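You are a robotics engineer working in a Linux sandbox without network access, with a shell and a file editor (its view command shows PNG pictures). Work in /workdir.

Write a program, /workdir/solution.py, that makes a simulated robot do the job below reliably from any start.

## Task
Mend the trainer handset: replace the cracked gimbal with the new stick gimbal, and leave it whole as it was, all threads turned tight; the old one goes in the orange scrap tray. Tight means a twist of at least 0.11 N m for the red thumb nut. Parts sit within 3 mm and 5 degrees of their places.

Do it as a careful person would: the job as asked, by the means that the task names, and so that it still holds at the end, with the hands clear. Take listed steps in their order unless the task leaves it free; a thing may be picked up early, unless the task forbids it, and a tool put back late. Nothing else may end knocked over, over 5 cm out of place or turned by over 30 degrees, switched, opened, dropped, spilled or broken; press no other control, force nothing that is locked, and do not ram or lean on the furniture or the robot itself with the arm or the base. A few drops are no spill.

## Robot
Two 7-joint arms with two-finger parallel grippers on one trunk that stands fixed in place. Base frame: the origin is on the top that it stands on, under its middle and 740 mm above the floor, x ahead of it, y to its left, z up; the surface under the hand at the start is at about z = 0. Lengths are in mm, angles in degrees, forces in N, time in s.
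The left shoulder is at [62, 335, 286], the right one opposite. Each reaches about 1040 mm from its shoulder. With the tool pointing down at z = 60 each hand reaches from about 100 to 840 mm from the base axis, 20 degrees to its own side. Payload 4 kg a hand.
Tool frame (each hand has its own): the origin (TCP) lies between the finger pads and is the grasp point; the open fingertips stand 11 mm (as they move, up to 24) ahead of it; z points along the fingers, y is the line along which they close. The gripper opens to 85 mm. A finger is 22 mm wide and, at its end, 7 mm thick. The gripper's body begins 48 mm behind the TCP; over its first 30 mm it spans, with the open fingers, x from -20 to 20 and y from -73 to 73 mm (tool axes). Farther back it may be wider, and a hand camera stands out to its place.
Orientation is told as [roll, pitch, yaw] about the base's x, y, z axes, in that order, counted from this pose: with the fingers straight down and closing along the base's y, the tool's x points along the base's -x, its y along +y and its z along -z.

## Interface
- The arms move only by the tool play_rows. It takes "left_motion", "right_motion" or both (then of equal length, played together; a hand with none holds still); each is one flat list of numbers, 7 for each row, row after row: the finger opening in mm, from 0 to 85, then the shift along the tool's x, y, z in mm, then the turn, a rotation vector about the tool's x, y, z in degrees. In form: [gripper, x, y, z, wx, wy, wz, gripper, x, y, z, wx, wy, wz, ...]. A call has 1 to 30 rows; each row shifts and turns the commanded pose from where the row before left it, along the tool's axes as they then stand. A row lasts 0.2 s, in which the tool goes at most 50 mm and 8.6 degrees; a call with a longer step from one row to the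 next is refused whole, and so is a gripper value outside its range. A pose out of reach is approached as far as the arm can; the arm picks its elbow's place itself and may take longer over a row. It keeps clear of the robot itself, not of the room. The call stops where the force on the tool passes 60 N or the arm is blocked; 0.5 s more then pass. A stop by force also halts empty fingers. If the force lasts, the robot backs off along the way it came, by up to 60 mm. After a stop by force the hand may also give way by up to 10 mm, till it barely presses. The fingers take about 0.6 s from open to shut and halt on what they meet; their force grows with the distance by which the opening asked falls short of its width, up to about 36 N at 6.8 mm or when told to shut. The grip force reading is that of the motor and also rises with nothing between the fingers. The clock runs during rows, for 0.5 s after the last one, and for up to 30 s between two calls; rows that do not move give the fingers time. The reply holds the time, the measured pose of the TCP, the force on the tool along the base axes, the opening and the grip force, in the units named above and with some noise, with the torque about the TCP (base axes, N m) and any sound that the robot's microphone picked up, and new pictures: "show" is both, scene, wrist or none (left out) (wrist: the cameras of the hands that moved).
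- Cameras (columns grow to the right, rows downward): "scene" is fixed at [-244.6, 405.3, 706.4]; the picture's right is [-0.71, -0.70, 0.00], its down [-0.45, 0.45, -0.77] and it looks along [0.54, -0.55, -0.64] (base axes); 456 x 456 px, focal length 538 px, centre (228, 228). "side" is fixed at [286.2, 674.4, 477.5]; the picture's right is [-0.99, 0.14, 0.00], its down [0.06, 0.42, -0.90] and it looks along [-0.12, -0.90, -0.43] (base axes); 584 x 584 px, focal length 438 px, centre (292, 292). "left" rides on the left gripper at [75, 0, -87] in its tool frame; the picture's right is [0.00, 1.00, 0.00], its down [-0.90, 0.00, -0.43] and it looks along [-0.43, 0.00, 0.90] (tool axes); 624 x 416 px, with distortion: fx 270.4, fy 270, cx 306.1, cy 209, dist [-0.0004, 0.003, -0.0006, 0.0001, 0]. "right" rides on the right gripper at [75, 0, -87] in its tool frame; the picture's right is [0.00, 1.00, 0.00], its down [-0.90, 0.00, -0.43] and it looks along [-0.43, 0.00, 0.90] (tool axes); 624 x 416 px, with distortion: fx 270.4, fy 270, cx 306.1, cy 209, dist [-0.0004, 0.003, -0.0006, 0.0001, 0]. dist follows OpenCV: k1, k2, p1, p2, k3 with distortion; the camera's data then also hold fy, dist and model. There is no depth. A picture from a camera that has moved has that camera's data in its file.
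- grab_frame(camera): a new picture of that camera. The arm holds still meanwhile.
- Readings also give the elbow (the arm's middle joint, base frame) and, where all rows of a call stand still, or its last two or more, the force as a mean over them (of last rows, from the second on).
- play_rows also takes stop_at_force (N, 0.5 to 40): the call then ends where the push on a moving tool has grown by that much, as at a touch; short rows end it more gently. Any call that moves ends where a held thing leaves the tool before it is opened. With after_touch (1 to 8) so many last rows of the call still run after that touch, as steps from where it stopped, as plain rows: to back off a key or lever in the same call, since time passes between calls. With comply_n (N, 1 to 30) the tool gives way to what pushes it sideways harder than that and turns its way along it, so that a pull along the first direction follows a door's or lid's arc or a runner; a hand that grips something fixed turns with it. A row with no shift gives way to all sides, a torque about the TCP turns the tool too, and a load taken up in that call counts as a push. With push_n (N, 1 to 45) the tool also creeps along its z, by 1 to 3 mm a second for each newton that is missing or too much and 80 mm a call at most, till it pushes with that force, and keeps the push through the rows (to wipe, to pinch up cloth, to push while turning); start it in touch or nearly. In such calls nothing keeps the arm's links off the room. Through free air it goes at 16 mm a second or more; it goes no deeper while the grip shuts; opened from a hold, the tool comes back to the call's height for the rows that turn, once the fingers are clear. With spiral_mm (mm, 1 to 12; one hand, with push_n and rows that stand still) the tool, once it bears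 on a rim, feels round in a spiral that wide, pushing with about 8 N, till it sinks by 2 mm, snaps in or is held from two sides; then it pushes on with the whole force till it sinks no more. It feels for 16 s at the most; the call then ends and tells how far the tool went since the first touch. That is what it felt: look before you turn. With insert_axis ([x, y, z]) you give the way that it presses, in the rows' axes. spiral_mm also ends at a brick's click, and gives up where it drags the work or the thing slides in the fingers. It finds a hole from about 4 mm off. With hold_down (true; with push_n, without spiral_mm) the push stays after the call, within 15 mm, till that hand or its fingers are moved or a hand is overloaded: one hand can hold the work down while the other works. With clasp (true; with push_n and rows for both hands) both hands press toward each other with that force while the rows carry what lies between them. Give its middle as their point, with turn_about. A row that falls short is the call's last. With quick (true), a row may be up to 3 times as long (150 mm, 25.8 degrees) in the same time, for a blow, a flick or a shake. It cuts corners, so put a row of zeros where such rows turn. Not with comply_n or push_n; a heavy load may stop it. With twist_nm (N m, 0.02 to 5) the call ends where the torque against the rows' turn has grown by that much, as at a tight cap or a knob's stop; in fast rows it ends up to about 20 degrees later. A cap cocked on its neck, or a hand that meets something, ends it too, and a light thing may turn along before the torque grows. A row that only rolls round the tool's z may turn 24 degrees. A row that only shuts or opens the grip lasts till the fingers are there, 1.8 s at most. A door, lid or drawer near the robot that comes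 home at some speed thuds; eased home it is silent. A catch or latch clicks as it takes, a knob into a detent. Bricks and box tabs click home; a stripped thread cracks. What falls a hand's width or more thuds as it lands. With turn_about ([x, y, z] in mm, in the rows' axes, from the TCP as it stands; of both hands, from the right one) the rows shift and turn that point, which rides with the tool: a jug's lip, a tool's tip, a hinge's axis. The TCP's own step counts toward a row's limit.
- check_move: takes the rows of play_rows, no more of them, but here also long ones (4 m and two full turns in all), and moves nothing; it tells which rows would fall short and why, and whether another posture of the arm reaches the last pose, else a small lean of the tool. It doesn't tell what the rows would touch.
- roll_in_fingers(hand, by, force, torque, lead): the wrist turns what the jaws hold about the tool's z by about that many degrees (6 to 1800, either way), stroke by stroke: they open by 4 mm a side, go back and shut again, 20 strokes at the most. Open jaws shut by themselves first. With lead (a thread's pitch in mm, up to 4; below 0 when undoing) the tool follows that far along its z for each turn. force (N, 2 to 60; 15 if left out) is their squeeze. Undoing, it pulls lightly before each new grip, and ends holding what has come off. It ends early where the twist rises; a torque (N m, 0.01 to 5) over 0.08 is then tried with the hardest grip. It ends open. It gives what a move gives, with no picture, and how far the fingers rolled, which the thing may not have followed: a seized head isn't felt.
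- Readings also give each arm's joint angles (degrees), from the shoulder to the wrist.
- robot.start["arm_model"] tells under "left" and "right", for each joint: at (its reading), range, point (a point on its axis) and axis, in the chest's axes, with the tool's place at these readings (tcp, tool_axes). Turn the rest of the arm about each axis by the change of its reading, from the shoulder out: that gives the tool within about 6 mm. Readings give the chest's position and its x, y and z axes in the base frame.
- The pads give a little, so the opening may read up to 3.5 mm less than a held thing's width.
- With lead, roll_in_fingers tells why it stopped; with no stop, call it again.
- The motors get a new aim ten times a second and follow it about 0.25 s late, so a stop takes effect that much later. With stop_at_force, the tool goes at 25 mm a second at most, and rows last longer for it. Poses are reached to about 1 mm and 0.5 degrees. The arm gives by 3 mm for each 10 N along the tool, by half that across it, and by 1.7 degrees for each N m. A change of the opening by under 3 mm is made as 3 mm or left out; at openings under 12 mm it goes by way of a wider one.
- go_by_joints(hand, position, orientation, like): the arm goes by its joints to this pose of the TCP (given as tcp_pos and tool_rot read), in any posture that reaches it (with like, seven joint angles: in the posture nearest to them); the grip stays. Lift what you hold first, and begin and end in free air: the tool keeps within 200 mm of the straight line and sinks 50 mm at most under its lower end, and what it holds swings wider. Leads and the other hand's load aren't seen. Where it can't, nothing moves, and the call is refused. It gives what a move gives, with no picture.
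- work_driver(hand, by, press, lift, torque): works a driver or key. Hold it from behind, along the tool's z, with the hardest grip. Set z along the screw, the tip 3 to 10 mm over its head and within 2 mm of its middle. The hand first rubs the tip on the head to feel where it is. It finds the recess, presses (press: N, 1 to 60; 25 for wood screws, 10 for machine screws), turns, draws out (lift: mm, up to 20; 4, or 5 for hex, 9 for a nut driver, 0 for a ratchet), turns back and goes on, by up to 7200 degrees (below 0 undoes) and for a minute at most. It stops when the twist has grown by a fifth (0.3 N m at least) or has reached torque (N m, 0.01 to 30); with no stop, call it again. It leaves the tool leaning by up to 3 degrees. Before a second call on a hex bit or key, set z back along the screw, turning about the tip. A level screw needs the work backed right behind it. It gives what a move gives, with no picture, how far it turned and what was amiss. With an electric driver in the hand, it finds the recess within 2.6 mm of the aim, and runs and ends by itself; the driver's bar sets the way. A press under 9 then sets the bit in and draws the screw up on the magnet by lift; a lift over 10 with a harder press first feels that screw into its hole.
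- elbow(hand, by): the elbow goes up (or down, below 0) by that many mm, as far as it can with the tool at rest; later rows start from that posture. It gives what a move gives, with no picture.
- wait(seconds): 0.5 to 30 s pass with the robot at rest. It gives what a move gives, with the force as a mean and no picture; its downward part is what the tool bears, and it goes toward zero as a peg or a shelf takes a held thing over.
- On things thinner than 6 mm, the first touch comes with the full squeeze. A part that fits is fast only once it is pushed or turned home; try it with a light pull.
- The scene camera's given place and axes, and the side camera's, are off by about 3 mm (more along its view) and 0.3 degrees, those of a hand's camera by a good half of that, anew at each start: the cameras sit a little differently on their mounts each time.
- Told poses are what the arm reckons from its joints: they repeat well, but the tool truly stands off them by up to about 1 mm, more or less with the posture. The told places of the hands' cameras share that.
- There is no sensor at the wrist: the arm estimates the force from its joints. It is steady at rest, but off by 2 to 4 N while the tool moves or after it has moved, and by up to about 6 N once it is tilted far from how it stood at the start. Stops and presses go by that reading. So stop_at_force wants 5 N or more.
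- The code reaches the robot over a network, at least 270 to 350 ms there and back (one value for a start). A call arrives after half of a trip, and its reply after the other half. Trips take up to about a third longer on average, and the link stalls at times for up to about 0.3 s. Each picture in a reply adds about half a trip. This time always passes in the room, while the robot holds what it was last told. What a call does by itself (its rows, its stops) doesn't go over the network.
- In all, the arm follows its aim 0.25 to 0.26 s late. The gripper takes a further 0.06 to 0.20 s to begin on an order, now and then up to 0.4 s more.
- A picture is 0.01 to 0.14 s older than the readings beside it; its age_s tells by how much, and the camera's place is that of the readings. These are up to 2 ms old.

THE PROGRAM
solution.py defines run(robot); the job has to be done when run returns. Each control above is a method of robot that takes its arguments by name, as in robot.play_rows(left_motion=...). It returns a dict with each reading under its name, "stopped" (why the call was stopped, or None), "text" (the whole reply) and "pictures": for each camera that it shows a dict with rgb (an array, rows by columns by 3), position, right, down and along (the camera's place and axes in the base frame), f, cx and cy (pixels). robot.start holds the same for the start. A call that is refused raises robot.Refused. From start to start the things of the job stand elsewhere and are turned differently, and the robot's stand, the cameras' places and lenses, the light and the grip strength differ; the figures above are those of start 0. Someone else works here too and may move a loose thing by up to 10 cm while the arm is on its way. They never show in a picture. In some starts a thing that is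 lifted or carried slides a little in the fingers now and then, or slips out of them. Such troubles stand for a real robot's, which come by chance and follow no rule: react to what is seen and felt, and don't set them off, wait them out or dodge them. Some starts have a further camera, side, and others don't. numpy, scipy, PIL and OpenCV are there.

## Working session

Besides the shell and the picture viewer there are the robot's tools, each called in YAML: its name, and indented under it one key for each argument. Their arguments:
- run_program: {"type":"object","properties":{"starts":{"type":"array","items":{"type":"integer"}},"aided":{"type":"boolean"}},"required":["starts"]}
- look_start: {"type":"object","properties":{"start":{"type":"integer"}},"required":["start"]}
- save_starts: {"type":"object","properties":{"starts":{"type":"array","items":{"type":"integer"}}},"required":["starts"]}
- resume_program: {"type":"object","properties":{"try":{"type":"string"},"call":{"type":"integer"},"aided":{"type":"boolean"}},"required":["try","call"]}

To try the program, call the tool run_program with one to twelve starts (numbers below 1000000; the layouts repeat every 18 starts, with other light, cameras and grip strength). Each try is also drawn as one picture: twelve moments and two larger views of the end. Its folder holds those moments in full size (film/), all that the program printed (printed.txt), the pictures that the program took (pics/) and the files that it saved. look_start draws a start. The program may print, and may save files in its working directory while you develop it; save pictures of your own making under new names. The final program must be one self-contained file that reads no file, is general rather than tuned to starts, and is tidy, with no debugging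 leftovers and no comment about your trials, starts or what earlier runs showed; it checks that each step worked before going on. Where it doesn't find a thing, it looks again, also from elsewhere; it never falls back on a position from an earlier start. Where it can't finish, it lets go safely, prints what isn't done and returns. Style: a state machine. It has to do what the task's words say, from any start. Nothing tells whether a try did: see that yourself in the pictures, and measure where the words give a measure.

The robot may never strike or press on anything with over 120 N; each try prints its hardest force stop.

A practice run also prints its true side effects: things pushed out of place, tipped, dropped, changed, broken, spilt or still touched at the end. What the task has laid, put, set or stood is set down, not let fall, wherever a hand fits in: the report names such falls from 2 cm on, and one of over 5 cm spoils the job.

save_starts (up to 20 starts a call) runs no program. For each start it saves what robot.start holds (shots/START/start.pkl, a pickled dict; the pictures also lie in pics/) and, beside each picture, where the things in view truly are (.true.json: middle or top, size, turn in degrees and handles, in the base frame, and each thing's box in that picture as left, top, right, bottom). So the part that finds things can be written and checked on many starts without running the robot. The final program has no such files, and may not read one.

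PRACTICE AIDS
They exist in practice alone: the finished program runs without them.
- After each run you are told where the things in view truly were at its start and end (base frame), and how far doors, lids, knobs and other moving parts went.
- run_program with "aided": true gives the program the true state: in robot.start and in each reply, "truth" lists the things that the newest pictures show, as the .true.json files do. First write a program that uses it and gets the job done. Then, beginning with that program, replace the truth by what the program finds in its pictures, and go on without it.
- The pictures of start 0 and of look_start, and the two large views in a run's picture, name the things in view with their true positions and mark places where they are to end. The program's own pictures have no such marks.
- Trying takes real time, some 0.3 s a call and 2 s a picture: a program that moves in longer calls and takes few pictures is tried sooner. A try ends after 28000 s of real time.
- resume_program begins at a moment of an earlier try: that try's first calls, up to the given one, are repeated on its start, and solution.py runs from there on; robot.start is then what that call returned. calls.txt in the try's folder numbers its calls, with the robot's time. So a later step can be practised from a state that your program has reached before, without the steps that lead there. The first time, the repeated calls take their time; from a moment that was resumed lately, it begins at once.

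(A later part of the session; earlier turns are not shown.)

```bash
cd /workdir && cat src/20_parts*
```

```text
# ---------------------------------------------------------------- the parts
# The handset's frame stands on the table under the faceplate's lug, with x
# toward a gimbal and y toward the aerial. The faceplate shares that frame.
# A gimbal's or a nut's frame is in the middle of its underside.

POCKET_X, POCKET_Z, POCKET_DEPTH = 47.0, 14.0, 8.0
STUD_Y, STUD_TOP = 51.0, 54.0
PLATE_UNDERSIDE, PLATE_TOP = 38.0, 41.0
THREAD_TOP, PITCH = 45.8, 0.8
THREAD = (THREAD_TOP - PLATE_TOP) / PITCH * 360    # degrees from a nut's seat to the end of its thread
TRAY_FLOOR = 4.0
COMPASS = circle(0, 0, 1, 48)[1]
SHELL = [(-87.6, -69.9), (87.6, -69.9), (83.5, 69.9), (-83.5, 69.9)]


def dial_edges(x, z):
    """A gimbal's white disc and the top of its red stick."""
    return [edge(circle(x, 0, 15.65, 24), z + 24, GREY, False),
            edge(circle(x, 0, 4.9, 12), z + 51.5, REDNESS, False, FAR)]


@functools.lru_cache(None)
def open_body(*filled_sides):
    """The handset without its faceplate, with gimbals on these sides."""
    edges = [SHELL_FOOT, edge(sides(SHELL, 22, 14), PLATE_UNDERSIDE, RED, True, FAR),
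             edge(box(0, 0, 14.5, 36.3, 3, 8), 14.5, BLUE)]
    for side in (-1, 1):
        x = side * POCKET_X
        if side in filled_sides:
            edges += dial_edges(x, POCKET_Z)
        else:
            edges += [edge(box(x, 0, 27.3, 27.3, 4, 6), 21.6, BLUE, True, FAR),
                      edge(box(x, 0, 24.5, 24.5, 4, 6), 21.6, BLUE, False, NEAR),
                      edge(box(x, 0, 24.5, 24.5, 4, 6), POCKET_Z, BLUE, False, FAR)]
    return Shape(180, *edges)


SHELL_FOOT = edge(sides(SHELL, 22, 12), 0, RED, True, NEAR)
PLATE_EDGES = (
    edge(circle(-POCKET_X, 0, 23.3, 32), PLATE_TOP, GREY), edge(circle(POCKET_X, 0, 23.3, 32), PLATE_TOP, GREY),
    edge(box(-48, -52, 21.9, 5.9, 2, 6), PLATE_TOP, RED), edge(box(48, 50, 15, 7.9, 2, 4), PLATE_TOP, GREY),
    edge(box(0, 0, 5.4, 13.3, 3, 4), 58, GREY, True, FAR), edge(box(0, 0, 5.2, 13.5, 3, 4), PLATE_TOP, GREY, True, NEAR))
PLATE = Shape(360, *PLATE_EDGES, guises=tilted([0], (0, 180)))
CLOSED_BODY = Shape(360, *PLATE_EDGES, SHELL_FOOT, edge(sides(SHELL, 22, 12), PLATE_UNDERSIDE, RED, False, NEAR),
                    guises=tilted([0], (0, 180)))
TRAY = Shape(180, edge(box(0, 0, 60.1, 55, 12, 20), 28.6, REDNESS, False, FAR),
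             edge(box(0, 0, 58.8, 52.6, 12, 20), 0, REDNESS, False, NEAR), guises=tilted([0], (0, 90)))

DIAL_EDGES = (*dial_edges(0, 0), edge(circle(0, 0, 5.6, 12), 24, GREY, True, NEAR))
CASE = box(0, 0, 23.55, 23.55, 4, 8)
DIAL = Shape(0, *DIAL_EDGES)
GIMBAL = Shape(90, *DIAL_EDGES, edge(CASE, 23.2, GREY, True, FAR), edge(CASE, 0, GREY, True, NEAR))
TUMBLED_GIMBAL = Shape(
    90, *dial_edges(0, 0), edge(CASE, 23.2, BRIGHTEST, True, FAR), edge(CASE, 0, BRIGHTEST, True, NEAR),
    flanks(33.2, 4, (4, 9, 14, 19), BRIGHTEST), flanks(4.9, 12, (40, 43, 46, 49), REDNESS, False),
    solids=[block(0, 0, 23.55, 23.55, 0, 23.2)], guises=tilted(range(0, 181, 30), (0, 45), 40))

NUT = Shape(0, edge(circle(0, 0, 10.75, 36), 14, REDNESS, False, FAR), edge(circle(0, 0, 2.3, 8), 14, RED),
            edge(circle(0, 0, 10.4, 20), 4, REDNESS, False, NEAR))
TUMBLED_NUT = Shape(
    0, edge(circle(0, 0, 10.8, 36), 14, NOT_RED, True, FAR), edge(circle(0, 0, 10.8, 36), 4, NOT_RED, True, NEAR),
    edge(circle(0, 0, 5.5, 24), 0, NOT_RED, True, NEAR), flanks(11, 12, (6.5, 9, 11.5), NOT_RED), flanks(5.5, 12, (1, 2.5), NOT_RED),
    edge(circle(0, 0, 2.3, 16), 14, RED), edge(circle(0, 0, 2.3, 16), 0, RED, kind=UNDERMARK),
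    solids=[drum(0, 0, 10.6, 4, 14), drum(0, 0, 5.5, 0, 8)], guises=tilted(range(0, 181, 30), step=40))

# Where the fingertips go on a part, the ways the hand may face, the part's width there and the jaws' opening;
# the axis about which the hand leans, and how far the fingertips pass the part's middle when it leans far round.
Grasp = collections.namedtuple("Grasp", "z yaws width opening axis depth", defaults=((0, 1, 0), 2.5))
BY_LUG = Grasp(44.0, (90, 270), 12.0, 32.0)
BY_SIDES = Grasp(12.0, (0, 90, 180, 270), 48.0, 62.0)
BY_STICK = Grasp(38.0, range(0, 360, 30), 10.0, 32.0)
BY_CASE_ENDS = Grasp(12.0, range(0, 360, 15), 24.0, 38.0, (1, 0, 0), -9.0)
BY_KNURL = Grasp(2.8, range(0, 360, 30), 22.0, 32.0)
BY_NUT_ENDS = Grasp(7.0, range(0, 360, 15), 14.0, 30.0, (1, 0, 0))
MAX_LEAN = 40.0    # of a hand near the table


def distance_to(solid, points):
    """How far points are outside an upright convex solid."""
    beside = np.max(points[:, :2] @ COMPASS.T - np.max(solid[:, :2] @ COMPASS.T, axis=0), axis=1)
    return np.max([beside, points[:, 2] - solid[:, 2].max(), solid[:, 2].min() - points[:, 2]], axis=0)


class Part:
    """A thing on the table, and where it was last seen."""

    shape = grasp = solids = None
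    windows = ()      # outlines through which the camera sees
    traps = ()        # discs (x, y, radius) in which a small thing would lie out of reach
    rests = (0,)      # tilts at which it can lie on the bare table

    def __init__(self, name):
        self.name = name
        self.hull, self.middle = np.vstack(self.solids), self.solids[0].mean(axis=0)
        self.underside, self.top = self.hull[:, 2].min(), self.hull[:, 2].max()
        self.radius = np.hypot(self.hull[:, 0], self.hull[:, 1]).max()
        self.tumbles = len(self.rests) > 1
        self.seat = None        # the part that it is fitted to or lies in
        self.place = None       # its pose on that part, else on the table
        self.missing = False    # it is not where it was last seen
        self.fallen = False     # it may lie any way, on or against another part
        self.strayed = HERE     # how it has been moved by others

    @property
    def pose(self):
        return self.seat.pose @ self.place if self.seat else self.place

    def put(self, place, seat=None):
        self.seat, self.place = seat, place

    def extent(self, pose=None):
        """How far it reaches toward each point of the compass."""
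        return np.max((pose or self.pose).at(self.hull)[:, :2] @ COMPASS.T, axis=0)

    def gap(self, other, pose=None):
        """Its distance from another part, seen from above."""
        return np.max(-self.extent(pose) - np.roll(other.extent(), len(COMPASS) // 2))

    def clearance(self, points):
        """How far each of these points stays from it."""
        return np.min([distance_to(solid, self.pose.inverse().at(points)) for solid in self.solids], axis=0)

    def standing_over(self, z):
        """The portions of its solids that are higher than z."""
        solids = [self.pose.at(solid) for solid in self.solids]
        return [np.maximum(solid, [-np.inf, -np.inf, z]) for solid in solids if solid[:, 2].max() > z + 3]

    def hold(self, yaw, lean=0.0, aside=0.0):
        """The hand's pose, in the part's frame, for its grasp."""
        grasp = self.grasp
        if abs(lean) <= MAX_LEAN:
            tips, depth = (grasp.z + 11 * math.sin(math.radians(abs(lean)))) * UP, 0.0
        else:
            tips, depth = self.middle, grasp.depth
        return Pose(tips, about_z(yaw) @ rotation(np.multiply(lean, grasp.axis))).nudged(
            [aside, 0, fingertip(grasp.width) - depth, 0, 0, 0])

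    def holds(self, leans=(0,), asides=(0,)):
        return [self.hold(*values) for values in itertools.product(self.grasp.yaws, leans, asides)]

    def usable(self, holds):
        """These holds, or the only ones that there is room for where it is now."""
        return holds

    def on_table(self, x, y, yaw):
        return Pose.level(x, y, -self.underside, yaw)

    def height(self, pose=None):
        """How high its lowest point is."""
        return (pose or self.pose).at(self.hull)[:, 2].min()

    def resting_at(self, pose, height):
        return pose.shifted((height - self.height(pose)) * UP)

    def stands_on_table(self):
        return abs(self.pose.p[2] + self.underside) < 3 and self.pose.tilt < 15

    def lying(self, turns, highest):
        return [self.resting_at(Pose(HERE.p, turn), height) for turn in turns for height in range(0, highest + 1, 5)]

    def ways_to_lie(self):
        """Shapes by which to know it after a fall, each with the heights and turns at which it may rest."""
        leans = [rotation([*lean, 0]) for tilt in (0, 12, 24, 36) for lean in circle(0, 0, tilt, tilt // 2 or 1)[0]]
        turns = [lean @ about_z(yaw) for lean in leans for yaw in self.shape.yaws(self.pose.yaw, 32)]
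        return [(self.shape, self.lying(turns, 65))]

    def ways_to_take(self):
        """Grasps and leans by which to take it after a fall, the best first."""
        return [(BY_LUG, lean) for lean in range(0, 41, 10)]


class Plate(Part):
    shape, grasp = PLATE, BY_LUG
    solids = [prism(SHELL, PLATE_UNDERSIDE, PLATE_TOP), block(0, 0, 6, 14, PLATE_TOP, 58)]
    windows = [at_level(circle(side * POCKET_X, 0, 22, 16)[0], PLATE_TOP) for side in (-1, 1)]


class Tray(Part):
    shape = TRAY
    solids = [block(0, 0, 60, 55, 0, TRAY_FLOOR),
              *(block(side * 57, 0, 3, 55, 0, 30) for side in (-1, 1)),
              *(block(0, side * 52, 60, 3, 0, 30) for side in (-1, 1))]


class Nut(Part):
    shape, grasp, rests = NUT, BY_KNURL, (0, 46, 90, 180)
    solids = [drum(0, 0, 11.3, 4, 14), drum(0, 0, 5.5, 0, 4)]

    def ways_to_lie(self):
        return [(TUMBLED_NUT, self.lying(tilted((0, 22, 45, 68, 90), step=22), 50))]

    def ways_to_take(self):
        return [*((BY_KNURL, lean) for lean in range(0, 171, 10)), (BY_NUT_ENDS, 90)]


class Gimbal(Part):
    """Fallen among dark things, its case may be neither seen nor reached; then the dial and the stick serve."""

    shape, grasp, rests = GIMBAL, BY_SIDES, (0, 90, 124)
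    solids = [block(0, 0, 24, 24, 0, 24), drum(0, 0, 5, 24, 52)]

    def usable(self, holds):
        return [self.hold(0), self.hold(180)] if self.seat else holds

    def ways_to_lie(self):
        return [(DIAL, self.lying(tilted((0, 13, 26, 39)), 55)),
                (TUMBLED_GIMBAL, self.lying(tilted(self.rests, step=6), 5)),
                (TUMBLED_GIMBAL, self.lying(tilted((30, 60, 90, 127), (0, 30, 60)), 35))]

    def ways_to_take(self):
        if self.pose.tilt < MAX_LEAN:
            return [(BY_STICK, lean) for lean in range(0, 41, 10)]
        return [*((BY_SIDES, lean) for lean in range(0, 171, 10)), (BY_CASE_ENDS, 90)]


class Handset(Part):
    """Its looks change with what is fitted to it."""

    grasp = BY_LUG
    solids = [prism(SHELL, 0, POCKET_Z + POCKET_DEPTH), block(0, 93, 37, 4, 20, 32), block(0, 80, 4, 10, 20, 32),
              *(block(side * 82, 0, 4, 66, 0, PLATE_UNDERSIDE) for side in (-1, 1)),
              *(block(0, side * 66, 82, 4, 0, PLATE_UNDERSIDE) for side in (-1, 1)),
              *(drum(0, side * STUD_Y, 4, 0, STUD_TOP) for side in (-1, 1))]
    traps = [(side * 20, 88, 26) for side in (-1, 1)]

    def __init__(self, name, plate, gimbals):
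        super().__init__(name)
        self.plate, self.gimbals = plate, gimbals

    @property
    def shape(self):
        if self.plate.seat:
            return CLOSED_BODY
        return open_body(*(np.sign(gimbal.place.p[0]) for gimbal in self.gimbals if gimbal.seat is self))


def pocket(side, yaw=0.0):
    return Pose.level(side * POCKET_X, 0, POCKET_Z, yaw)


def stud(side):
    return Pose.level(0, side * STUD_Y, PLATE_TOP, 0)


def damage(view, gimbal):
    """How much of a gimbal's white disc is marked by cracks or the red cross."""
    rings = [at_level(circle(0, 0, radius, 72)[0], 24) for radius in range(8, 14)]
    points = gimbal.at(rings)
    colours, seen = view.sample(view.project(points))
    stick = view.project(gimbal.at([[0, 0, z] for z in range(26, 54, 2)]))
    stick_radius = 7.5 * view.focal[0] / np.linalg.norm(view.camera.p - gimbal.at([0, 0, 52]))
    seen &= np.linalg.norm(view.project(points)[:, :, None] - stick, axis=3).min(axis=2) > stick_radius
    green = colours[..., GREEN]
    beside = np.minimum(np.roll(green, 4, axis=1), np.roll(green, -4, axis=1))
    marked = (green < 0.85 * beside) | (colours[..., REDNESS] > np.median(colours[..., REDNESS]) + 25)
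    return np.sum(marked & seen) / max(np.sum(seen), 100)
```

```bash
cd /workdir && cat src/30_arm* src/40_plan*
```

```text
# ---------------------------------------------------------------- arms
# A hand's pose has its z axis up when the fingers point down. The camera
# rides on its -x side, and the fingers close along y.

HOVER = 150.0        # TCP height for moves among the parts
HIGH = 370.0         # TCP height for moves over everything on the table
MAX_TWIST = 160.0    # of the last joint, either way
MIN_REACH = 247.0    # from shoulder to wrist, with the elbow nearly folded
ROLL_STEP = 12.0     # degrees a row at which the last joint keeps up
STOWED = (-3.0, 50.0, 100.0)   # shoulder, elbow and wrist angle of an idle arm

# Balls (x, y, z, radius) that fill the hand, its half-open fingertips, and the mast as capsules.
HAND_BALLS = np.array([
    (0, 30, 0, 18), (0, -30, 0, 18), (0, 45, 55, 28), (0, -45, 55, 28), (0, 0, 105, 42), (42, 0, 105, 26),
    (-80, 0, 98, 22), (-58, 28, 152, 22), (-58, -28, 152, 22), (0, 0, 170, 48), (0, 0, 240, 48), (0, 0, 310, 52)], float)
MAST = [((0, 0, 0), (0, 0, 40), 52), ((-90, 0, 95), (60, 0, 95), 30), ((0, 0, 100), (-170, 0, 800), 25),
        ((-150, 0, 800), (-150, 0, 900), 70)]


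def fingertip(opening):
    """How far the fingertips stand ahead of the TCP."""
    return float(np.interp(opening, [0, 12, 22, 35, 48, 60, 85], [24.4, 24.7, 24.5, 23.3, 21.6, 19.2, 11.3]))


def hand_outline(opening):
    """Balls on the fingers' faces and in the rest of the hand."""
    sections = (0, 11, 7), (12, 11, 8), (24, 11, 10), (37, 12, 14), (50, 14, 28), (65, 20, 40)
    fingers = [(x, side * (opening / 2 + share * thickness), back - fingertip(opening), 0)
               for back, half_width, thickness in sections for x in np.linspace(-half_width, half_width, 5)
               for side in (-1, 1) for share in (0, 0.5, 1)]
    return np.vstack([fingers, HAND_BALLS[4:]])


def gap_to(balls, capsules):
    gap = np.inf
    for a, b, radius in capsules:
        a, span = np.asarray(a, float), np.subtract(b, a)
        share = np.clip((balls[:, :3] - a) @ span / (span @ span), 0, 1)
        distance = np.linalg.norm(balls[:, :3] - a - share[:, None] * span, axis=1)
        gap = min(gap, np.min(distance - balls[:, 3]) - radius)
    return gap


class Arm:
    """One arm: its geometry, its latest readings and its moves."""

    def __init__(self, robot, hand, readings):
        self.robot, self.hand, self.readings = robot, hand, readings
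        self.side = 1 if hand == "left" else -1
        model = robot.start["arm_model"][hand]
        chest = Pose(robot.start["chest position"], np.transpose(robot.start["chest axes"]))
        self.zero, self.pivots = np.array(model["at"]), chest.at(model["point"])
        self.axes = np.array(model["axis"]) @ chest.R.T
        self.axes /= np.linalg.norm(self.axes, axis=1, keepdims=True)
        self.at_zero = chest @ Pose(model["tcp"], np.transpose(model["tool_axes"]) @ TOOL_DOWN)
        self.shoulder = np.array([*self.pivots[0, :2], self.pivots[1, 2]])
        chain = [self.pivots[1], self.pivots[3], self.pivots[5], self.at_zero.p]
        self.upper, self.fore, self.wrist_back = np.linalg.norm(np.diff(chain, axis=0), axis=1)
        self.home = self.pose
        self.aim = self.pose    # the commanded pose, from which rows count
        self.stow_joints = np.array([-self.side * self.azimuth(self.home), STOWED[0], 0, STOWED[1], 0, STOWED[2], 0])
        self.stowed = False
        self.grip = float(np.clip(self.opening, 0, 85))
        self.mount = None

    # readings

    @property
    def pose(self):
        turn = Rotation.from_euler("xyz", self.readings[self.hand + "_tool_rot"], degrees=True)
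        return Pose(self.readings[self.hand + "_tcp_pos"], turn.as_matrix())

    @property
    def opening(self):
        return self.readings[self.hand + "_grip_width"]

    @property
    def joints(self):
        return np.array(self.readings[self.hand + "_joint angles"])

    def note(self, reply):
        self.readings.update(reply)
        return reply

    def look(self):
        reply = self.note(self.robot.grab_frame(camera=self.hand))
        return View(reply["pictures"][self.hand], self.opening, self.mount)

    # geometry

    def forward(self, joints):
        """The hand's pose, and where the shoulder, elbow and wrist are."""
        frame, pivots = Pose(np.zeros(3), np.eye(3)), []
        for pivot, turn in zip(self.pivots, rotation(self.axes * (joints - self.zero)[:, None])):
            pivots.append(frame.at(pivot))
            frame = frame @ Pose(pivot - turn @ pivot, turn)
        return frame @ self.at_zero, pivots[1::2]

    def wrist(self, pose):
        return pose.p + self.wrist_back * pose.R[:, 2]

    def azimuth(self, pose):
        return heading(self.wrist(pose) - self.shoulder)

    def twist(self, pose):
        """The hand's yaw against the arm; zero with the camera on the far side."""
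        return wrap(pose.yaw - self.azimuth(pose) - 180)

    def facing(self, point, twist=0.0):
        """The hand straight down at a point, with this twist."""
        return Pose.level(*point, heading(np.subtract(point, self.shoulder)) + 180 + twist)

    def perch(self, azimuth, radius=330.0, twist=0.0):
        """The hand straight down, high over everything on the table."""
        return self.facing(Pose.level(*self.shoulder[:2], HIGH, azimuth).at([radius, 0, 0]), twist)

    def elbow(self, pose, swivel=0.0):
        """The elbow for this pose, swung that far from its highest; None out of reach."""
        line = self.wrist(pose) - self.shoulder
        length = np.linalg.norm(line)
        if not MIN_REACH < length < self.upper + self.fore - 12 or flat(line) < 120:
            return None
        line /= length
        along = (self.upper ** 2 - self.fore ** 2 + length ** 2) / (2 * length)
        lift = rotation(swivel * line) @ (UP - line * line[2])
        return self.shoulder + along * line + math.sqrt(self.upper ** 2 - along ** 2) * lift / np.linalg.norm(lift)

    def posture(self, pose):
        """Joint angles for a pose, with the elbow at its highest."""
        def errors(joints):
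            reached = self.forward(joints)[0]
            return np.r_[reached.p - pose.p, 4 * turn_of(reached.R @ pose.R.T), joints[2]]
        guess = [-self.side * self.azimuth(pose), 35, 0, 100, 0, 45, -self.side * self.twist(pose)]
        return least_squares(errors, guess).x

    def stowed_capsules(self):
        hand, (shoulder, elbow, wrist) = self.forward(self.stow_joints)
        return [(self.shoulder * [1, 1, 0], shoulder, 52), (shoulder, elbow, 52), (elbow, wrist, 48),
                (wrist, hand.p, 75)]

    # moves

    def play(self, poses, **options):
        """Move through these poses, one a row; tells why it stopped, if it did."""
        for first in range(0, len(poses), 30):
            motion = []
            for pose in poses[first:first + 30]:
                step = self.aim.inverse() @ pose
                shift, turn = np.round([step.p, turn_of(step.R)], 1)    # rows are read to a tenth
                self.aim = self.aim @ Pose(shift, rotation(turn))
                motion += [self.grip, *(TOOL_DOWN @ shift).tolist(), *(TOOL_DOWN @ turn).tolist()]
            stopped = self.note(self.robot.play_rows(**{self.hand + "_motion": motion}, **options))["stopped"]
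            error = self.aim.inverse() @ self.pose
            if stopped or "push_n" in options or np.linalg.norm(error.p) > 3 or np.linalg.norm(turn_of(error.R)) > 2:
                self.aim = self.pose
            if stopped:
                return stopped
        return None

    def line_to(self, goal, step, start=None, bend=0.0):
        """Poses along a line, turning the way that keeps the last joint in range.

        With bend 1 the line becomes an arc round the arm's base.
        """
        start = start or self.aim
        turn = self.twist(goal) - self.twist(start) + wrap(self.azimuth(goal) - self.azimuth(start))
        turn = wrap(turn) if abs(wrap(turn)) < 30 else turn
        lean = turn_of(start.turned(turn).R.T @ goal.R)
        first, last = (complex(*(pose.p - self.shoulder)[:2]) for pose in (start, goal))
        rows = math.ceil(max(np.linalg.norm(goal.p - start.p) / step, math.hypot(turn, *lean) / 7, 1))
        poses = []
        for share in np.arange(1, rows + 1) / rows:
            bulge = bend * (first * (last / first) ** share - first - share * (last - first))
            poses.append(Pose(start.p + share * (goal.p - start.p) + [bulge.real, bulge.imag, 0],
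                              start.turned(share * turn).R @ rotation(share * lean)))
        return poses

    def glide(self, *way, step=30.0, **options):
        """Move by straight lines through these poses; where something is in the way, go back as it came."""
        poses = [self.aim] + [pose for ends in zip((self.aim, *way), way) for pose in self.line_to(ends[1], step, ends[0])]
        stopped = self.play(poses[1:], **options)
        if stopped or np.linalg.norm(self.pose.p - way[-1].p) > 6:
            passed = poses[:max(1, np.argmin([np.linalg.norm(pose.p - self.pose.p) for pose in poses]))]
            self.play(self.line_to(passed[-1], step) + passed[-2::-1])
            raise Setback(f"the {self.hand} hand did not get through: {stopped or 'it fell short'}")

    def creep(self, goal):
        """Glide slowly, ready to stop at a touch."""
        self.glide(goal, step=5.0, stop_at_force=12)

    def feel(self, goal, step, force):
        """Go toward the goal until the hand meets something; tells whether it did."""
        return bool(self.play(self.line_to(goal, step), stop_at_force=force))

    def roll(self, angle, climb=0.0, step=ROLL_STEP, **options):
        """Turn about the vertical; tells how far it got, and why it stopped."""
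        start, rows = self.aim, math.ceil(abs(angle) / step)
        stopped = self.play([start.turned(share * angle).shifted(share * climb * UP)
                             for share in np.arange(1, rows + 1) / rows], **options)
        return self.twist(self.pose) - self.twist(start), stopped

        self.grip = float(opening)
        self.note(self.robot.play_rows(**{self.hand + "_motion": [self.grip] + [0.0] * 6}))

    def rise(self, height):
        if self.aim.p[2] < height - 5:
            self.glide(self.aim.at_height(height))

    def swing(self, joints):
        """Go to a posture by the joints."""
        goal = self.forward(joints)[0]
        position = np.round(goal.p, 1)
        angles = np.round(Rotation.from_matrix(goal.R).as_euler("xyz", degrees=True), 1)
        for _ in range(3):
            with contextlib.suppress(self.robot.Refused):
                reply = self.note(self.robot.go_by_joints(
                    hand=self.hand, position=position.tolist(), orientation=angles.tolist(), like=joints.tolist()))
                break
        else:
            raise NoWay(f"the {self.hand} arm finds no way to {position}")
        self.aim, self.stowed = Pose(position, Rotation.from_euler("xyz", angles, degrees=True).as_matrix()), False
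        if reply["stopped"]:
            self.aim = self.pose
            raise Setback(f"the {self.hand} arm was stopped: {reply['stopped']}")


# ---------------------------------------------------------------- planning

class Table:
    """A map of where the table is known to have nothing tall on it."""

    CELL = 5.0
    XS, YS = np.arange(-500, 1000, CELL), np.arange(-1100, 1100, CELL)
    TALLEST = 280.0

    def __init__(self, views, discs, hands):
        """Grow the smooth surface outward from discs (x, y, radius) that stand on it."""
        low = np.zeros((len(self.XS), len(self.YS)), np.uint8)
        for x, y, radius in discs:
            cv2.circle(low, self.cell([x, y])[::-1], int(radius / self.CELL), 1, -1)
        seeds = cv2.dilate(low, np.ones((7, 7))) > low
        for view in views:
            low |= self.bare_cells(view, seeds)
        low = cv2.morphologyEx(low, cv2.MORPH_CLOSE, cv2.getStructuringElement(cv2.MORPH_ELLIPSE, (7, 7)))
        _, labels = cv2.connectedComponents(1 - low, connectivity=4)
        low |= np.bincount(labels.ravel())[labels] < 300
        self.room = self.signed_distance(low)
        corners = np.vstack([cv2.findNonZero(low)[:, 0], [self.cell(hand)[::-1] for hand in hands]])
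        indoors = cv2.fillConvexPoly(np.zeros_like(low), cv2.convexHull(corners.astype(np.int32)), 1)
        self.indoors = self.signed_distance(indoors)

    def bare_cells(self, view, seeds):
        logs = np.log(cv2.GaussianBlur(view.image, (0, 0), 0.8) + 12)
        slope = np.hypot(cv2.Sobel(logs, -1, 1, 0), cv2.Sobel(logs, -1, 0, 1)).max(axis=2) / 8
        smooth = cv2.erode((slope < 0.02).astype(np.uint8), np.ones((2, 2))) & view.clear
        x, y = np.meshgrid(self.XS, self.YS, indexing="ij")
        pixels = view.project(np.stack([x, y, 0 * x], axis=-1)).astype(np.float32)
        cells = cv2.remap(smooth, pixels, None, cv2.INTER_NEAREST)
        cells &= np.hypot(x - view.camera.p[0], y - view.camera.p[1]) < 1.5 * view.camera.p[2]
        cells = cv2.morphologyEx(cells, cv2.MORPH_OPEN, cv2.getStructuringElement(cv2.MORPH_ELLIPSE, (9, 9)))
        _, labels = cv2.connectedComponents(cells, connectivity=4)
        touching = np.bincount(labels[seeds], minlength=labels.max() + 1)
        large = np.bincount(labels.ravel()) > 1200
        brightness = np.bincount(labels.ravel(), view.sample(pixels)[0][..., GREY].ravel()) / np.bincount(labels.ravel())
        kept = np.flatnonzero((touching > 20) & large)
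        kept = kept[kept > 0]
        kept = kept[brightness[kept] > 0.7 * brightness[kept].max(initial=0)]
        return np.isin(labels, kept).astype(np.uint8)

    def signed_distance(self, region):
        inside, outside = (cv2.distanceTransform(mask, cv2.DIST_L2, 5) for mask in (region, 1 - region))
        return (inside - outside) * self.CELL

    def cell(self, point):
        return int(round((point[0] - self.XS[0]) / self.CELL)), int(round((point[1] - self.YS[0]) / self.CELL))

    def read(self, layer, points):
        points = np.asarray(points, float)
        i = np.clip(np.round((points[..., 0] - self.XS[0]) / self.CELL).astype(int), 0, len(self.XS) - 1)
        j = np.clip(np.round((points[..., 1] - self.YS[0]) / self.CELL).astype(int), 0, len(self.YS) - 1)
        return layer[i, j]

    def clearance(self, balls):
        """How far balls stay from unknown ground, which is taken to rise steeply."""
        beside = self.read(self.room, balls) + balls[:, 2] / 3
        return np.min(np.maximum(beside, balls[:, 2] - self.TALLEST) - balls[:, 3])


ELBOW_SHARE = 0.3    # of a roll of the hand, which the arm makes by swinging its elbow
LEANS = (0, 10, -10, 20, -20, 30, -30, 36, -36)
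HEADROOM = 14.0      # under a part that is being carried
STANDOFF = 22.0      # of the hand from a grasp, for the last look
Plan = collections.namedtuple("Plan", "cost arm hold goal")
Stroke = collections.namedtuple("Stroke", "middle half")


def hand_balls(pose, balls=HAND_BALLS):
    return np.column_stack([pose.at(balls[:, :3]), balls[:, 3]])


def standoff(pose):
    return pose.nudged([0, 0, STANDOFF, 0, 0, 0])


def link_balls(shoulder, elbow, wrist):
    return np.array([[*(elbow + share * (end - elbow)), 48] for end in (wrist, shoulder) for share in (0, 0.33, 0.66)])


class Planner:
    """Chooses arms, grasps, ways and resting places."""

    def __init__(self, arms, parts):
        self.arms, self.parts = arms, parts
        self.obstacles = {arm: MAST + other.stowed_capsules() for arm, other in zip(arms, arms[::-1])}
        self.columns = {arm: [(arm.shoulder * [1, 1, 0], arm.shoulder, 50)] for arm in arms}
        self.feet = [(0, 0, 90)] + [(*arm.shoulder[:2], 65) for arm in arms]
        self.table = None
        self.shunned = []    # points where setting something down did not come off

    def map_table(self, views):
        discs = self.feet + [(*part.pose.p[:2], part.radius + 10) for part in self.loose()]
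        self.table = Table(views, discs, [arm.home.p for arm in self.arms])

    def loose(self, but=None):
        """The parts that stand on the table itself."""
        return [part for part in self.parts if part.place and not part.seat and part is not but]

    def others(self, part):
        """The parts that have been found, but for this one and what sits on it."""
        return [other for other in self.parts if other.place and part not in (other, other.seat)]

    # poses

    def gaps(self, arm, pose, swivel=0.0, load=None):
        """Clearances from the robot and the parts, from the room, and of the elbow from the walls.

        A load is a part and the hold on it. What lies right by a fallen one is left to leeway().
        """
        elbows = [arm.elbow(pose, angle) for angle in {swivel, -swivel}]
        wrist, hand = arm.wrist(pose), hand_balls(pose)
        if elbows[0] is None or abs(arm.twist(pose)) > MAX_TWIST or (wrist - elbows[0]) @ pose.R[:, 2] > 0.38 * arm.fore:
            return -np.inf, 0, 0
        gaps = []
        held, held_at = (load[0], pose @ load[1].inverse()) if load else (None, None)
        for part in self.loose(held):
            extent = part.extent()
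            if np.max(COMPASS @ pose.p[:2] - extent) > 0 and not (held and held.fallen and held.gap(part, held_at) < 30):
                beside = np.max(hand[:, :2] @ COMPASS.T - extent, axis=1)
                gaps.append(np.min(np.maximum(beside, hand[:, 2] - part.pose.p[2] - part.top - 12) - hand[:, 3]) + 10)
        if held:
            hand = np.vstack([hand, at_level(held_at.at(held.hull), 2.0)])
        links = [link_balls(arm.shoulder, elbow, wrist) for elbow in elbows]
        gaps += [gap_to(np.vstack([hand, *links]), self.obstacles[arm]), gap_to(hand, self.columns[arm])]
        room = min(self.table.clearance(hand), np.min(self.table.read(self.table.indoors, hand) - hand[:, 3]) + 10)
        return min(gaps), room, self.table.read(self.table.indoors, elbows).min() - 50

    def strain(self, arm, pose, swivel=0.0, load=None):
        """How awkward a hand's pose is; infinite where it can't be taken."""
        near, room, walls = self.gaps(arm, pose, swivel, load)
        if near < 4:
            return np.inf
        reach = np.linalg.norm(arm.wrist(pose) - arm.shoulder)
        return (max(0, 30 - near) + max(0, 15 - room, 15 - 4 * room) + max(0, 10 - walls) + 0.05 * abs(arm.twist(pose))
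                + 0.3 * max(0, 285 - reach, reach - 690) + pose.tilt)

    def visit(self, arm, pose, swivel=0.0, load=None):
        """The strain of coming down to a pose from above."""
        strain = self.strain(arm, pose, swivel, load)
        return strain if strain == np.inf else max(strain, self.strain(arm, pose.at_height(HOVER), swivel))

    def stroke(self, arm, point):
        """The twists between which the hand can roll the farthest at a point."""
        twists = np.arange(-150, 151, 10)
        gaps = [self.gaps(arm, arm.facing(point, twist)) for twist in twists]
        free = np.array([near > 8 and room > 0 for near, room, _ in gaps])
        for half in range(140, 30, -10):
            middles = [t for t in sorted(twists, key=abs) if abs(t) + half <= 150 and free[abs(twists - t) <= half].all()]
            if middles:
                near, _, walls = self.gaps(arm, arm.facing(point, middles[0]), ELBOW_SHARE * half)
                if near > 8 and walls > 0:
                    return Stroke(float(middles[0]), float(half))
        return None

    def viewpoints(self, arm, point, height):
        """Poses from which a hand sees a point from several sides."""
        middle, half = self.stroke(arm, [*point[:2], height - 25]) or Stroke(0, 40)
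        poses = [arm.facing([*point[:2], height + rise], middle + share * half)
                 for share, rise in ((-1, 25), (-0.35, -25), (0.35, 25), (1, -25))]
        return [pose for pose in poses if np.all(np.greater(self.gaps(arm, pose), (4, -10, -30)))]

    def leeway(self, part, hold):
        """How far the open hand stays from everything as it comes to a fallen part and lifts it."""
        hand, outline = part.pose @ hold, hand_outline(part.grasp.opening)
        poses = hand, hand.shifted(15 * UP), standoff(hand), standoff(hand).shifted(25 * UP)
        balls = np.vstack([hand_balls(pose, outline) for pose in poses])
        gaps = [other.clearance(balls[:, :3]) for other in self.parts if other.place]
        return np.min(np.min([balls[:, 2] + 1.5, *gaps], axis=0) - balls[:, 3])

    # ways

    def way_clear(self, arm, first, last):
        """Whether an arm stays clear of things as it goes straight between two sets of joint angles."""
        gaps = []
        for share in np.linspace(0, 1, 14):
            pose, pivots = arm.forward(first + share * (last - first))
            hand = hand_balls(pose)
            gaps.append([self.table.clearance(hand), pose.p[2] - HOVER + 45,
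                         self.table.read(self.table.indoors, pose.p) - 70,
                         gap_to(np.vstack([hand, link_balls(*pivots)]), self.obstacles[arm])])
        return np.all(np.min(gaps, axis=0) >= np.minimum(15, np.minimum(gaps[0], gaps[-1]) - 5))

    def way(self, arm, joints):
        """The postures through which an empty hand gets to these joint angles."""
        ends = [arm.forward(angles)[0] for angles in (arm.joints, joints)]
        up, over = (arm.posture(arm.perch(arm.azimuth(end), twist=arm.twist(ends[1]))) for end in ends)
        ways = [joints], [up, joints], [over, joints], [up, over, joints]
        return next((way for way in ways if all(self.way_clear(arm, *leg) for leg in zip([arm.joints] + way, way))),
                    ways[-1])

    def route(self, arm, part, hold, source, goal):
        """The cost and the hand's poses of the best way to carry a part, low over what lies between."""
        others, options = self.others(part), []
        for bend in (0, 0.5, 1, -0.5):
            track = [source] + [pose @ hold.inverse() for pose in arm.line_to(goal @ hold, 20, source @ hold, bend)]
            floors = [max([0.0] + [other.pose.p[2] + other.top for other in others if part.gap(other, pose) < 15])
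                      for pose in track]
            way = [part.resting_at(pose, floor + HEADROOM) @ hold
                   for pose, floor in zip(track, maximum_filter1d(floors, 3))]
            strain = max(self.strain(arm, pose, load=(part, hold)) for pose in way[::2])
            options.append((strain + 4 * abs(bend) + 0.03 * sum(floors), way))
        return min(options, key=lambda option: option[0])

    def plan(self, part, source, holds, goals, arms):
        """The easiest way to take a part from its source, by one of the holds, to one of goals(arm, hold)."""
        picks = [(self.visit(arm, source @ hold, load=(part, hold)), arm, hold) for arm in arms for hold in holds]
        plans = []
        for arm in arms:
            for strain, _, hold in sorted((pick for pick in picks if pick[1] is arm), key=lambda pick: pick[0])[:6]:
                for extra, goal in goals(arm, hold) if strain < np.inf else ():
                    change = abs(arm.twist(goal @ hold) - arm.twist(source @ hold))
                    cost = self.visit(arm, goal @ hold, ELBOW_SHARE * change, (part, hold))
                    plans.append(Plan(strain + extra + cost + 0.15 * change + 25 * arm.stowed, arm, hold, goal))
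        plans = sorted((plan for plan in plans if plan.cost < np.inf), key=lambda plan: plan.cost)
        routed = [plan._replace(cost=plan.cost + self.route(plan.arm, part, plan.hold, source, plan.goal)[0])
                  for plan in plans[:8]]
        return min((plan for plan in routed if plan.cost < np.inf), key=lambda plan: plan.cost, default=None)

    def rescue(self, part):
        """Choose a fallen part's grasp, and a plan that brings it into the open, as near to upright as it can."""
        robot = [(x, y, radius + 100) for x, y, radius in self.feet]
        goals = {arm: self.resting(part, part.pose, self.free_spots(part, part.pose.p, arm, robot)
                                   or self.free_spots(part, part.pose.p, arm)) for arm in self.arms}
        for (leeway, limit), (part.grasp, lean), aside in itertools.product(
                ((2.5, 230), (0.5, np.inf)), part.ways_to_take(), (0, 4, 8)):
            holds = [hold for hold in part.holds({lean, -lean}, {aside, -aside})
                     if (part.pose @ hold).tilt < MAX_LEAN + 5 and self.leeway(part, hold) > leeway]
            plan = self.plan(part, part.pose, holds, lambda arm, hold: goals[arm](arm, hold), self.arms)
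            if plan and plan.cost < limit:
                return plan
        return None

    # places

    def free_spots(self, part, near, arm, reserved=(), count=20):
        """Places (with a cost) within an arm's reach to bring a part to from near: spread out, best first."""
        spots = np.stack(np.meshgrid(self.table.XS[::3], self.table.YS[::3], indexing="ij"), axis=-1).reshape(-1, 2)
        reach = np.hypot(*(spots - arm.shoulder[:2]).T)
        spots, reach = (values[(262 < reach) & (reach < 690)] for values in (spots, reach))
        distance = np.hypot(*(spots - near[:2]).T)
        tracks = np.linspace(near[:2], spots, 24)
        room, over_things = self.table.read(self.table.room, spots), 0
        for x, y, radius in [*self.feet, *reserved]:
            room = np.minimum(room, np.hypot(*(spots - [x, y]).T) - radius)
        for other in self.loose(part):
            beside = np.max(tracks @ COMPASS.T - other.extent(), axis=2)
            room = np.minimum(room, beside[-1] - 15)
            over_things += distance * np.mean(beside < 0.8 * part.radius, axis=0)
            for x, y, radius in other.traps:
                trapped = (np.linalg.norm(tracks - other.pose.at([x, y, 0])[:2], axis=2) < radius) & (part.radius < radius)
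                over_things += 3 * distance * np.mean(trapped, axis=0)
        wanted = max(part.radius + 25, 75)
        cost = (0.1 * distance + 0.12 * over_things + np.maximum(0, wanted - room)
                + 0.5 * np.maximum(0, np.maximum(300 - reach, reach - 620))
                + sum(60 * (np.hypot(*(spots - point[:2]).T) < 100) for point in self.shunned))
        cost[room < wanted - 27] = np.inf
        found = []
        while len(found) < count and cost.min() < np.inf:
            found.append((cost.min(), spots[cost.argmin()]))
            cost[np.hypot(*(spots - found[-1][1]).T) < 45] = np.inf
        return found

    def resting(self, part, source, spots):
        """Goals that stand the part on these spots, as upright as the hold allows, with little twist on the way."""
        def goals(arm, hold):
            lean = heading([hold.R[2, 2], -hold.R[2, 0]])
            askew = Pose(HERE.p, rotation((np.clip(lean, -MAX_LEAN, MAX_LEAN) - lean) * hold.R[:, 1]))
            if abs(hold.R[2, 1]) > 0.5:    # held by its ends, it stays on its side
                askew = Pose(HERE.p, hold.R.T)
            twists = (0, -45, 45) if abs(lean) < MAX_LEAN else range(-135, 181, 45)
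            for (cost, spot), twist in itertools.product(spots, twists):
                sweep = heading(spot - arm.shoulder[:2]) - heading(source.p - arm.shoulder)
                yaw = (source @ hold).yaw - (askew @ hold).yaw + sweep + twist
                yield cost, part.resting_at(Pose.level(*spot, 0, yaw) @ askew, 0)
        return goals

    def fits_in(self, part, pose):
        """Whether a part would stand free at this pose."""
        feet = min(np.max(COMPASS @ [x, y] - part.extent(pose)) - radius for x, y, radius in self.feet)
        gaps = [part.gap(other, pose) for other in self.loose(part)]
        return min(feet + 15, *gaps, *self.table.read(self.table.room, pose.at(part.hull))) > 15

    def lookouts(self, near):
        """Poses high over the table to look from, the nearest to a point first."""
        options = [(arm, arm.perch(azimuth, radius)) for arm in self.arms
                   for azimuth in range(-120, 121, 30) for radius in (290, 440)]
        options = [(arm, pose) for arm, pose in options
                   if self.table.read(self.table.indoors, pose.p) > 130 and self.strain(arm, pose) < 30]
        chosen = []
        for arm, pose in sorted(options, key=lambda option: flat(option[1].at([60, 0, 0]) - near)):
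            if all(flat(pose.p - other.p) > 170 for _, other in chosen):
                chosen.append((arm, pose))
        return chosen
```

```bash
cd /workdir && cat src/50_worker*
```

```text
# ---------------------------------------------------------------- handling

SURE = 0.7           # share of a part's edges in view that must be found
LIKELY = 0.5         # the same, where the part is expected and is seen nowhere else
NUDGES = [(0, 0)] + [tuple(step) for radius, count in ((1.0, 6), (2.0, 10)) for step in circle(0, 0, radius, count)[0]]

# What is in the fingers, and how it looked in the hand's frame when it was gripped.
Load = collections.namedtuple("Load", "part arm hold looks")


def moved(before, after):
    return flat(after.p - before.p) > 15 or abs(wrap(after.yaw - before.yaw)) > 12


class Worker:
    """Finds, grips, carries and sets down parts."""

    def __init__(self, robot, parts):
        readings = dict(robot.start)
        self.arms = [Arm(robot, hand, readings) for hand in ("left", "right")]
        self.planner = Planner(self.arms, parts)
        self.overviews = []
        self.load = None

    # empty hands

    def swing(self, arm, joints):
        arm.rise(HOVER)
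        for posture in self.planner.way(arm, joints):
            arm.swing(posture)

    def stow(self, arm):
        if not arm.stowed:
            self.swing(arm, arm.stow_joints)
            arm.stowed = True

    def travel(self, arm, pose):
        """Bring an empty hand to a pose above the parts, with the other arm out of the way."""
        for other in self.arms:
            if other is not arm:
                self.stow(other)
        self.swing(arm, arm.posture(pose))

    # looking

    def look_round(self):
        """Look over the table with each hand, from near where it is and from high up."""
        middle = np.mean([point for arm in self.arms for point in (arm.shoulder, arm.home.p)], axis=0)
        for arm in self.arms:
            arm.rise(HIGH - 50)
        for arm in self.arms:
            inward = middle - arm.home.p
            point = arm.home.p + inward * min(1.0, 90 / flat(inward))
            for joints in (arm.posture(arm.facing([*point[:2], HIGH])), arm.stow_joints):
                arm.swing(joints)
                self.overviews.append(arm.look())
            arm.stowed = True
        self.planner.map_table(self.overviews)

    def more_overviews(self, near):
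        """Go from one lookout to the next, and give the view from each."""
        for arm, pose in self.planner.lookouts(near):
            with contextlib.suppress(NoWay):
                self.travel(arm, pose)
                self.overviews.append(arm.look())
                self.planner.map_table(self.overviews)
                yield self.overviews[-1]

    def look_about(self, arm, point, height):
        """Go round a point, and give the view of it from each side."""
        for pose in self.planner.viewpoints(arm, point, height):
            with contextlib.suppress(NoWay):
                self.travel(arm, pose)
                if arm.grip < 60:
                    arm.set_grip(85)
                yield arm.look()

    def look_closely(self, point, height):
        """The same with either arm, rather the one that is at work."""
        arm = min(self.arms, key=lambda arm: (len(self.planner.viewpoints(arm, point, height)) < 2, arm.stowed))
        return self.look_about(arm, point, height)

    def spot(self, part, views, near=None, within=600.0):
        """Search these views for a part that stands on the table; tells whether it is there."""
        attitudes = [part.on_table(0, 0, yaw) for yaw in part.shape.yaws(part.pose.yaw if part.place else 0.0)]
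        finds = [found for view in views
                 for found in search([view], part.shape, view.camera.p if near is None else near, within, attitudes)]
        known = part.place is not None and part.shape.period == 360
        for found in sorted(finds, key=lambda f: 0.05 * (known and abs(wrap(f.pose.yaw - part.pose.yaw)) > 90) - f.score):
            free = all(part.gap(other, found.pose) > -10 for other in self.planner.loose(part))
            on_table = self.planner.table.read(self.planner.table.room, found.pose.p) > -part.radius - 40
            if found.score > SURE and free and on_table:
                part.put(found.pose)
                return True
        return False

    def seek(self, part):
        near = part.pose.p if part.place else np.array([300.0, 0, 0])
        if not any(self.spot(part, [view]) for view in self.more_overviews(near)):
            raise Setback(f"the {part.name} is nowhere to be seen")

    def confirm(self, part, view):
        """Measure where a part is, or the part that it sits on; it has to be about where it was."""
        part = part.seat or part
        expected = part.pose
        found = fit([view], part.shape, expected)
        if found.score > SURE or not self.spot(part, [view], expected.p, 140.0):
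            if found.score < LIKELY:
                part.missing = True
                raise Setback(f"the {part.name} is not where it was")
            part.put(found.pose)
        if moved(expected, part.pose):
            part.strayed = part.pose @ expected.inverse() @ part.strayed
            raise Setback(f"the {part.name} has moved")

    def look_past_load(self):
        """A view of what lies beyond the load, once it is seen that the load has not slid."""
        part, arm, hold, looks = self.load
        view = arm.look()
        found = fit([view], part.shape, arm.pose @ looks, IN_HAND)
        points = part.shape.points
        slide = np.linalg.norm(view.project(found.pose.at(points)) - view.project((arm.pose @ looks).at(points)), axis=1)
        if found.score < 0.4 or np.mean(slide) > 4:
            raise Setback(f"the {part.name} has slid in the fingers")
        pose = arm.pose @ hold.inverse()
        view.hide(pose.at(part.hull), *map(pose.at, part.windows))
        return view

    # gripping and carrying

    def approach(self, arm, part, hold):
        """Bring the open fingers down round a part, with two looks on the way unless it lies askew."""
        self.travel(arm, standoff(part.pose @ hold).at_height(HOVER))
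        arm.set_grip(part.grasp.opening)
        for _ in range(2):
            if not part.fallen:
                self.confirm(part, arm.look())
            arm.creep(standoff(part.pose @ hold))
        arm.creep(part.pose @ hold)

    def grip(self, arm, part):
        arm.set_grip(0)
        if not self.feels(arm, part):
            raise Setback(f"the fingers missed the {part.name}")

    def feels(self, arm, part):
        return -5 < arm.opening - part.grasp.width < 3

    def take(self, arm, part, hold):
        """Note that a gripped part is now the load, and how it looks in the fingers."""
        looks = fit([arm.look()], part.shape, arm.pose @ hold.inverse(), IN_HAND).pose
        self.load = Load(part, arm, hold, arm.pose.inverse() @ looks)
        part.put(part.pose)

    def pick_up(self, part, plan):
        self.approach(plan.arm, part, plan.hold)
        self.grip(plan.arm, part)
        self.take(plan.arm, part, plan.hold)

    def load_pose(self):
        return self.load.arm.pose @ self.load.hold.inverse()

    def carry(self, goal):
        """Lift the load clear and bring it over a goal."""
        part, arm, hold, _ = self.load
        way = self.planner.route(arm, part, hold, arm.aim @ hold.inverse(), goal)[1]
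        arm.glide(way[0], step=6.0)
        arm.glide(*way[1:], step=25.0)
        if not self.feels(arm, part):
            raise Setback(f"the {part.name} is no longer in the fingers")

    def lower(self, goal):
        """Let the load down until it stands; tells how far above the goal that is."""
        _, arm, hold, _ = self.load
        height = np.inf
        for _ in range(4):
            arm.feel((goal @ hold).shifted(-5 * UP), 1.5, 6)
            height, before = self.load_pose().p[2] - goal.p[2], height
            if not self.feels(arm, self.load.part):
                raise Setback(f"the {self.load.part.name} is no longer in the fingers")
            if height < 1.2 or height > before - 0.8:
                break
        return height

    def release(self, place, seat=None):
        part, arm, _, _ = self.load
        arm.set_grip(part.grasp.opening)
        self.load = None
        part.put(place, seat)
        arm.glide(arm.aim.shifted(STANDOFF * UP), step=6.0)
        arm.rise(HOVER)

    def set_down(self, goal):
        """Stand the load on the table, and see where it is."""
        part, arm, _, _ = self.load
        self.planner.shunned.append(goal.p)
        self.carry(goal)
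        if self.lower(goal) > 10:
            raise Setback(f"something is in the way of the {part.name}")
        self.planner.shunned.pop()
        self.release(goal)
        if not part.fallen:
            self.confirm(part, arm.look())

    def park(self, near, reserved=()):
        """Stand the load on a free spot."""
        part, arm, hold, _ = self.load
        source = self.load_pose()
        spots = self.planner.free_spots(part, near, arm, reserved)
        plan = self.planner.plan(part, source, [hold], self.planner.resting(part, source, spots), [arm])
        if not plan:
            raise Setback(f"there is no room for the {part.name}")
        self.set_down(plan.goal)

    def bring_over(self, seat, place, height):
        """Bring the load to a height above its place on another part, with two looks on the way."""
        _, arm, hold, _ = self.load
        self.carry(seat.pose @ place)
        for _ in range(2):
            self.confirm(seat, self.look_past_load())
            arm.creep((seat.pose @ place @ hold).shifted(height * UP))

    def insert(self, seat, place, depth):
        """Lower the load into a close fit of this depth, feeling round where it bears on the rim."""
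        part, arm, hold, _ = self.load
        self.bring_over(seat, place, depth + 4)
        for x, y in NUDGES:
            goal = (seat.pose @ place).shifted([x, y, 0])
            if x or y:
                arm.creep((goal @ hold).shifted((depth + 4) * UP))
            if self.lower(goal) < 3.5:
                return
            arm.glide(arm.aim.at_height((goal @ hold).p[2] + depth + 4), step=4.0)
        raise Setback(f"the {part.name} does not go in")

    def fetch(self, part, holds, goals, arms, stager):
        """Take a part up, ready for one of its goals; where no grasp suits both ends, it is first put elsewhere."""
        planner = self.planner
        plan = planner.plan(part, part.pose, part.usable(holds), goals, arms)
        if not plan or plan.cost > 135:
            spots = []
            for cost, spot in planner.free_spots(part, part.pose.p, stager):
                onward = planner.plan(part, part.on_table(*spot, 0), holds, goals, arms)
                spots += [(cost + onward.cost, spot)] if onward else []
            leg = planner.plan(part, part.pose, part.usable(part.holds(LEANS)),
                               planner.resting(part, part.pose, spots), self.arms)
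            if leg and (not plan or leg.cost < plan.cost):
                self.pick_up(part, leg)
                self.set_down(leg.goal)
                plan = planner.plan(part, part.pose, holds, goals, arms)
        if not plan:
            raise Setback(f"no arm can move the {part.name}")
        self.pick_up(part, plan)
        return plan

    # after a setback

    def free_hands(self):
        """Set down what is held, and draw the hands back."""
        if self.load:
            part, arm, _, _ = self.load
            arm.set_grip(0)
            if self.feels(arm, part):
                self.park(arm.pose.p)
            else:
                part.put(part.on_table(*self.load_pose().p[:2], self.load_pose().yaw))
                self.load, part.fallen = None, True
        for arm in self.arms:
            if arm.pose.p[2] < HOVER - 5:
                arm.set_grip(max(arm.grip, min(85.0, arm.opening + 12)))
                arm.rise(HOVER)

    def whereabouts(self, part):
        """Points near which a fallen part may lie, the likeliest first."""
        last_seen = part.pose
        yield from last_seen.p + np.vstack([HERE.p, at_level(circle(0, 0, 170, 6)[0], 0)])
        for view in self.more_overviews(last_seen.p):
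            if self.spot(part, [view]):
                yield part.pose.p
        part.put(last_seen)

    def sightings(self, part, views, near, within):
        """Places near a point where a fallen part seems to lie, each with its best fit, the likeliest first."""
        others = [other for other in self.planner.others(part) if not other.fallen]

        def free(points):
            margins = {Handset: -5, type(part): 8}    # a nut may be back on its stud; twins are not to be confused
            gaps = [other.clearance(points) - margins.get(type(other), 2) for other in others]
            return np.min([points[:, 2], *gaps], axis=0) > 0

        def likelihood(found):
            propped = any(other.clearance(found.pose.at(part.middle)[None]) < part.radius + 6 for other in others)
            at_rest = abs(part.height(found.pose)) < 3 and min(abs(found.pose.tilt - tilt) for tilt in part.rests) < 10
            return found.score - 0.15 * (not propped and not at_rest)

        finds = [found for shape, ways in (part.ways_to_lie() if views else ())
                 for found in search(views, shape, near, within, ways, IN_SPACE, free, 4 if within > 50 else 2)]
        places = []
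        for found in sorted(finds, key=likelihood, reverse=True):
            middle = found.pose.at(part.middle)
            if part.height(found.pose) > -5 - views[0].doubt and all(flat(middle - other) > 25 for other, _ in places):
                places.append((middle, found))
        return places

    def find_fallen(self, part):
        """Find a part that may lie any way: roughly at first, then from close by; gives the close views."""
        for near in self.whereabouts(part):
            wide = list(self.look_closely(near, HOVER + 50))
            for middle, hint in self.sightings(part, wide, near, 110.0)[:2]:
                if hint.score < 0.4:
                    break
                close = list(self.look_closely(middle, HOVER))
                views = close if len(close) > 2 else close + wide
                for view, other in itertools.product(views, self.planner.others(part)):
                    for solid in () if other.fallen else other.standing_over(middle[2]):
                        view.hide(solid)
                for _, found in self.sightings(part, views, middle, 25.0)[:1]:
                    if found.score > 0.6:
                        part.put(part.resting_at(found.pose, 0) if part.height(found.pose) < 3 else found.pose)
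                        return views
        raise Setback(f"the {part.name} is nowhere to be seen")

    def may_stay(self, part):
        """Whether a fallen part can be left where it lies."""
        return part.stands_on_table() and all(part.gap(other) > 20 for other in self.planner.loose(part))

    def retrieve(self, part):
        """Find a part that has fallen, and have it stand upright and free on the table."""
        part.fallen = True
        for _ in range(5):
            views = self.find_fallen(part)
            plan = None if self.may_stay(part) else self.planner.rescue(part)
            if not plan:
                break
            self.pick_up(part, plan)
            self.set_down(plan.goal)
        if not (part.seat or part.stands_on_table() and self.spot(part, views, part.pose.p, 40.0)):
            raise Setback(f"the {part.name} can't be stood up")
        part.fallen, part.grasp = False, type(part).grasp

    def recover(self):
        self.free_hands()
        for part in self.planner.parts:
            if part.fallen or part.missing and part.tumbles:
                self.retrieve(part)
            elif part.missing:
                self.seek(part)
            part.missing = False

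    def let_go(self):
        """Put down what is held where it is, and leave it."""
        if self.load:
            part = self.load.part
            self.lower(part.on_table(*self.load_pose().p[:2], self.load_pose().yaw))
            self.release(self.load_pose())
        self.free_hands()
```

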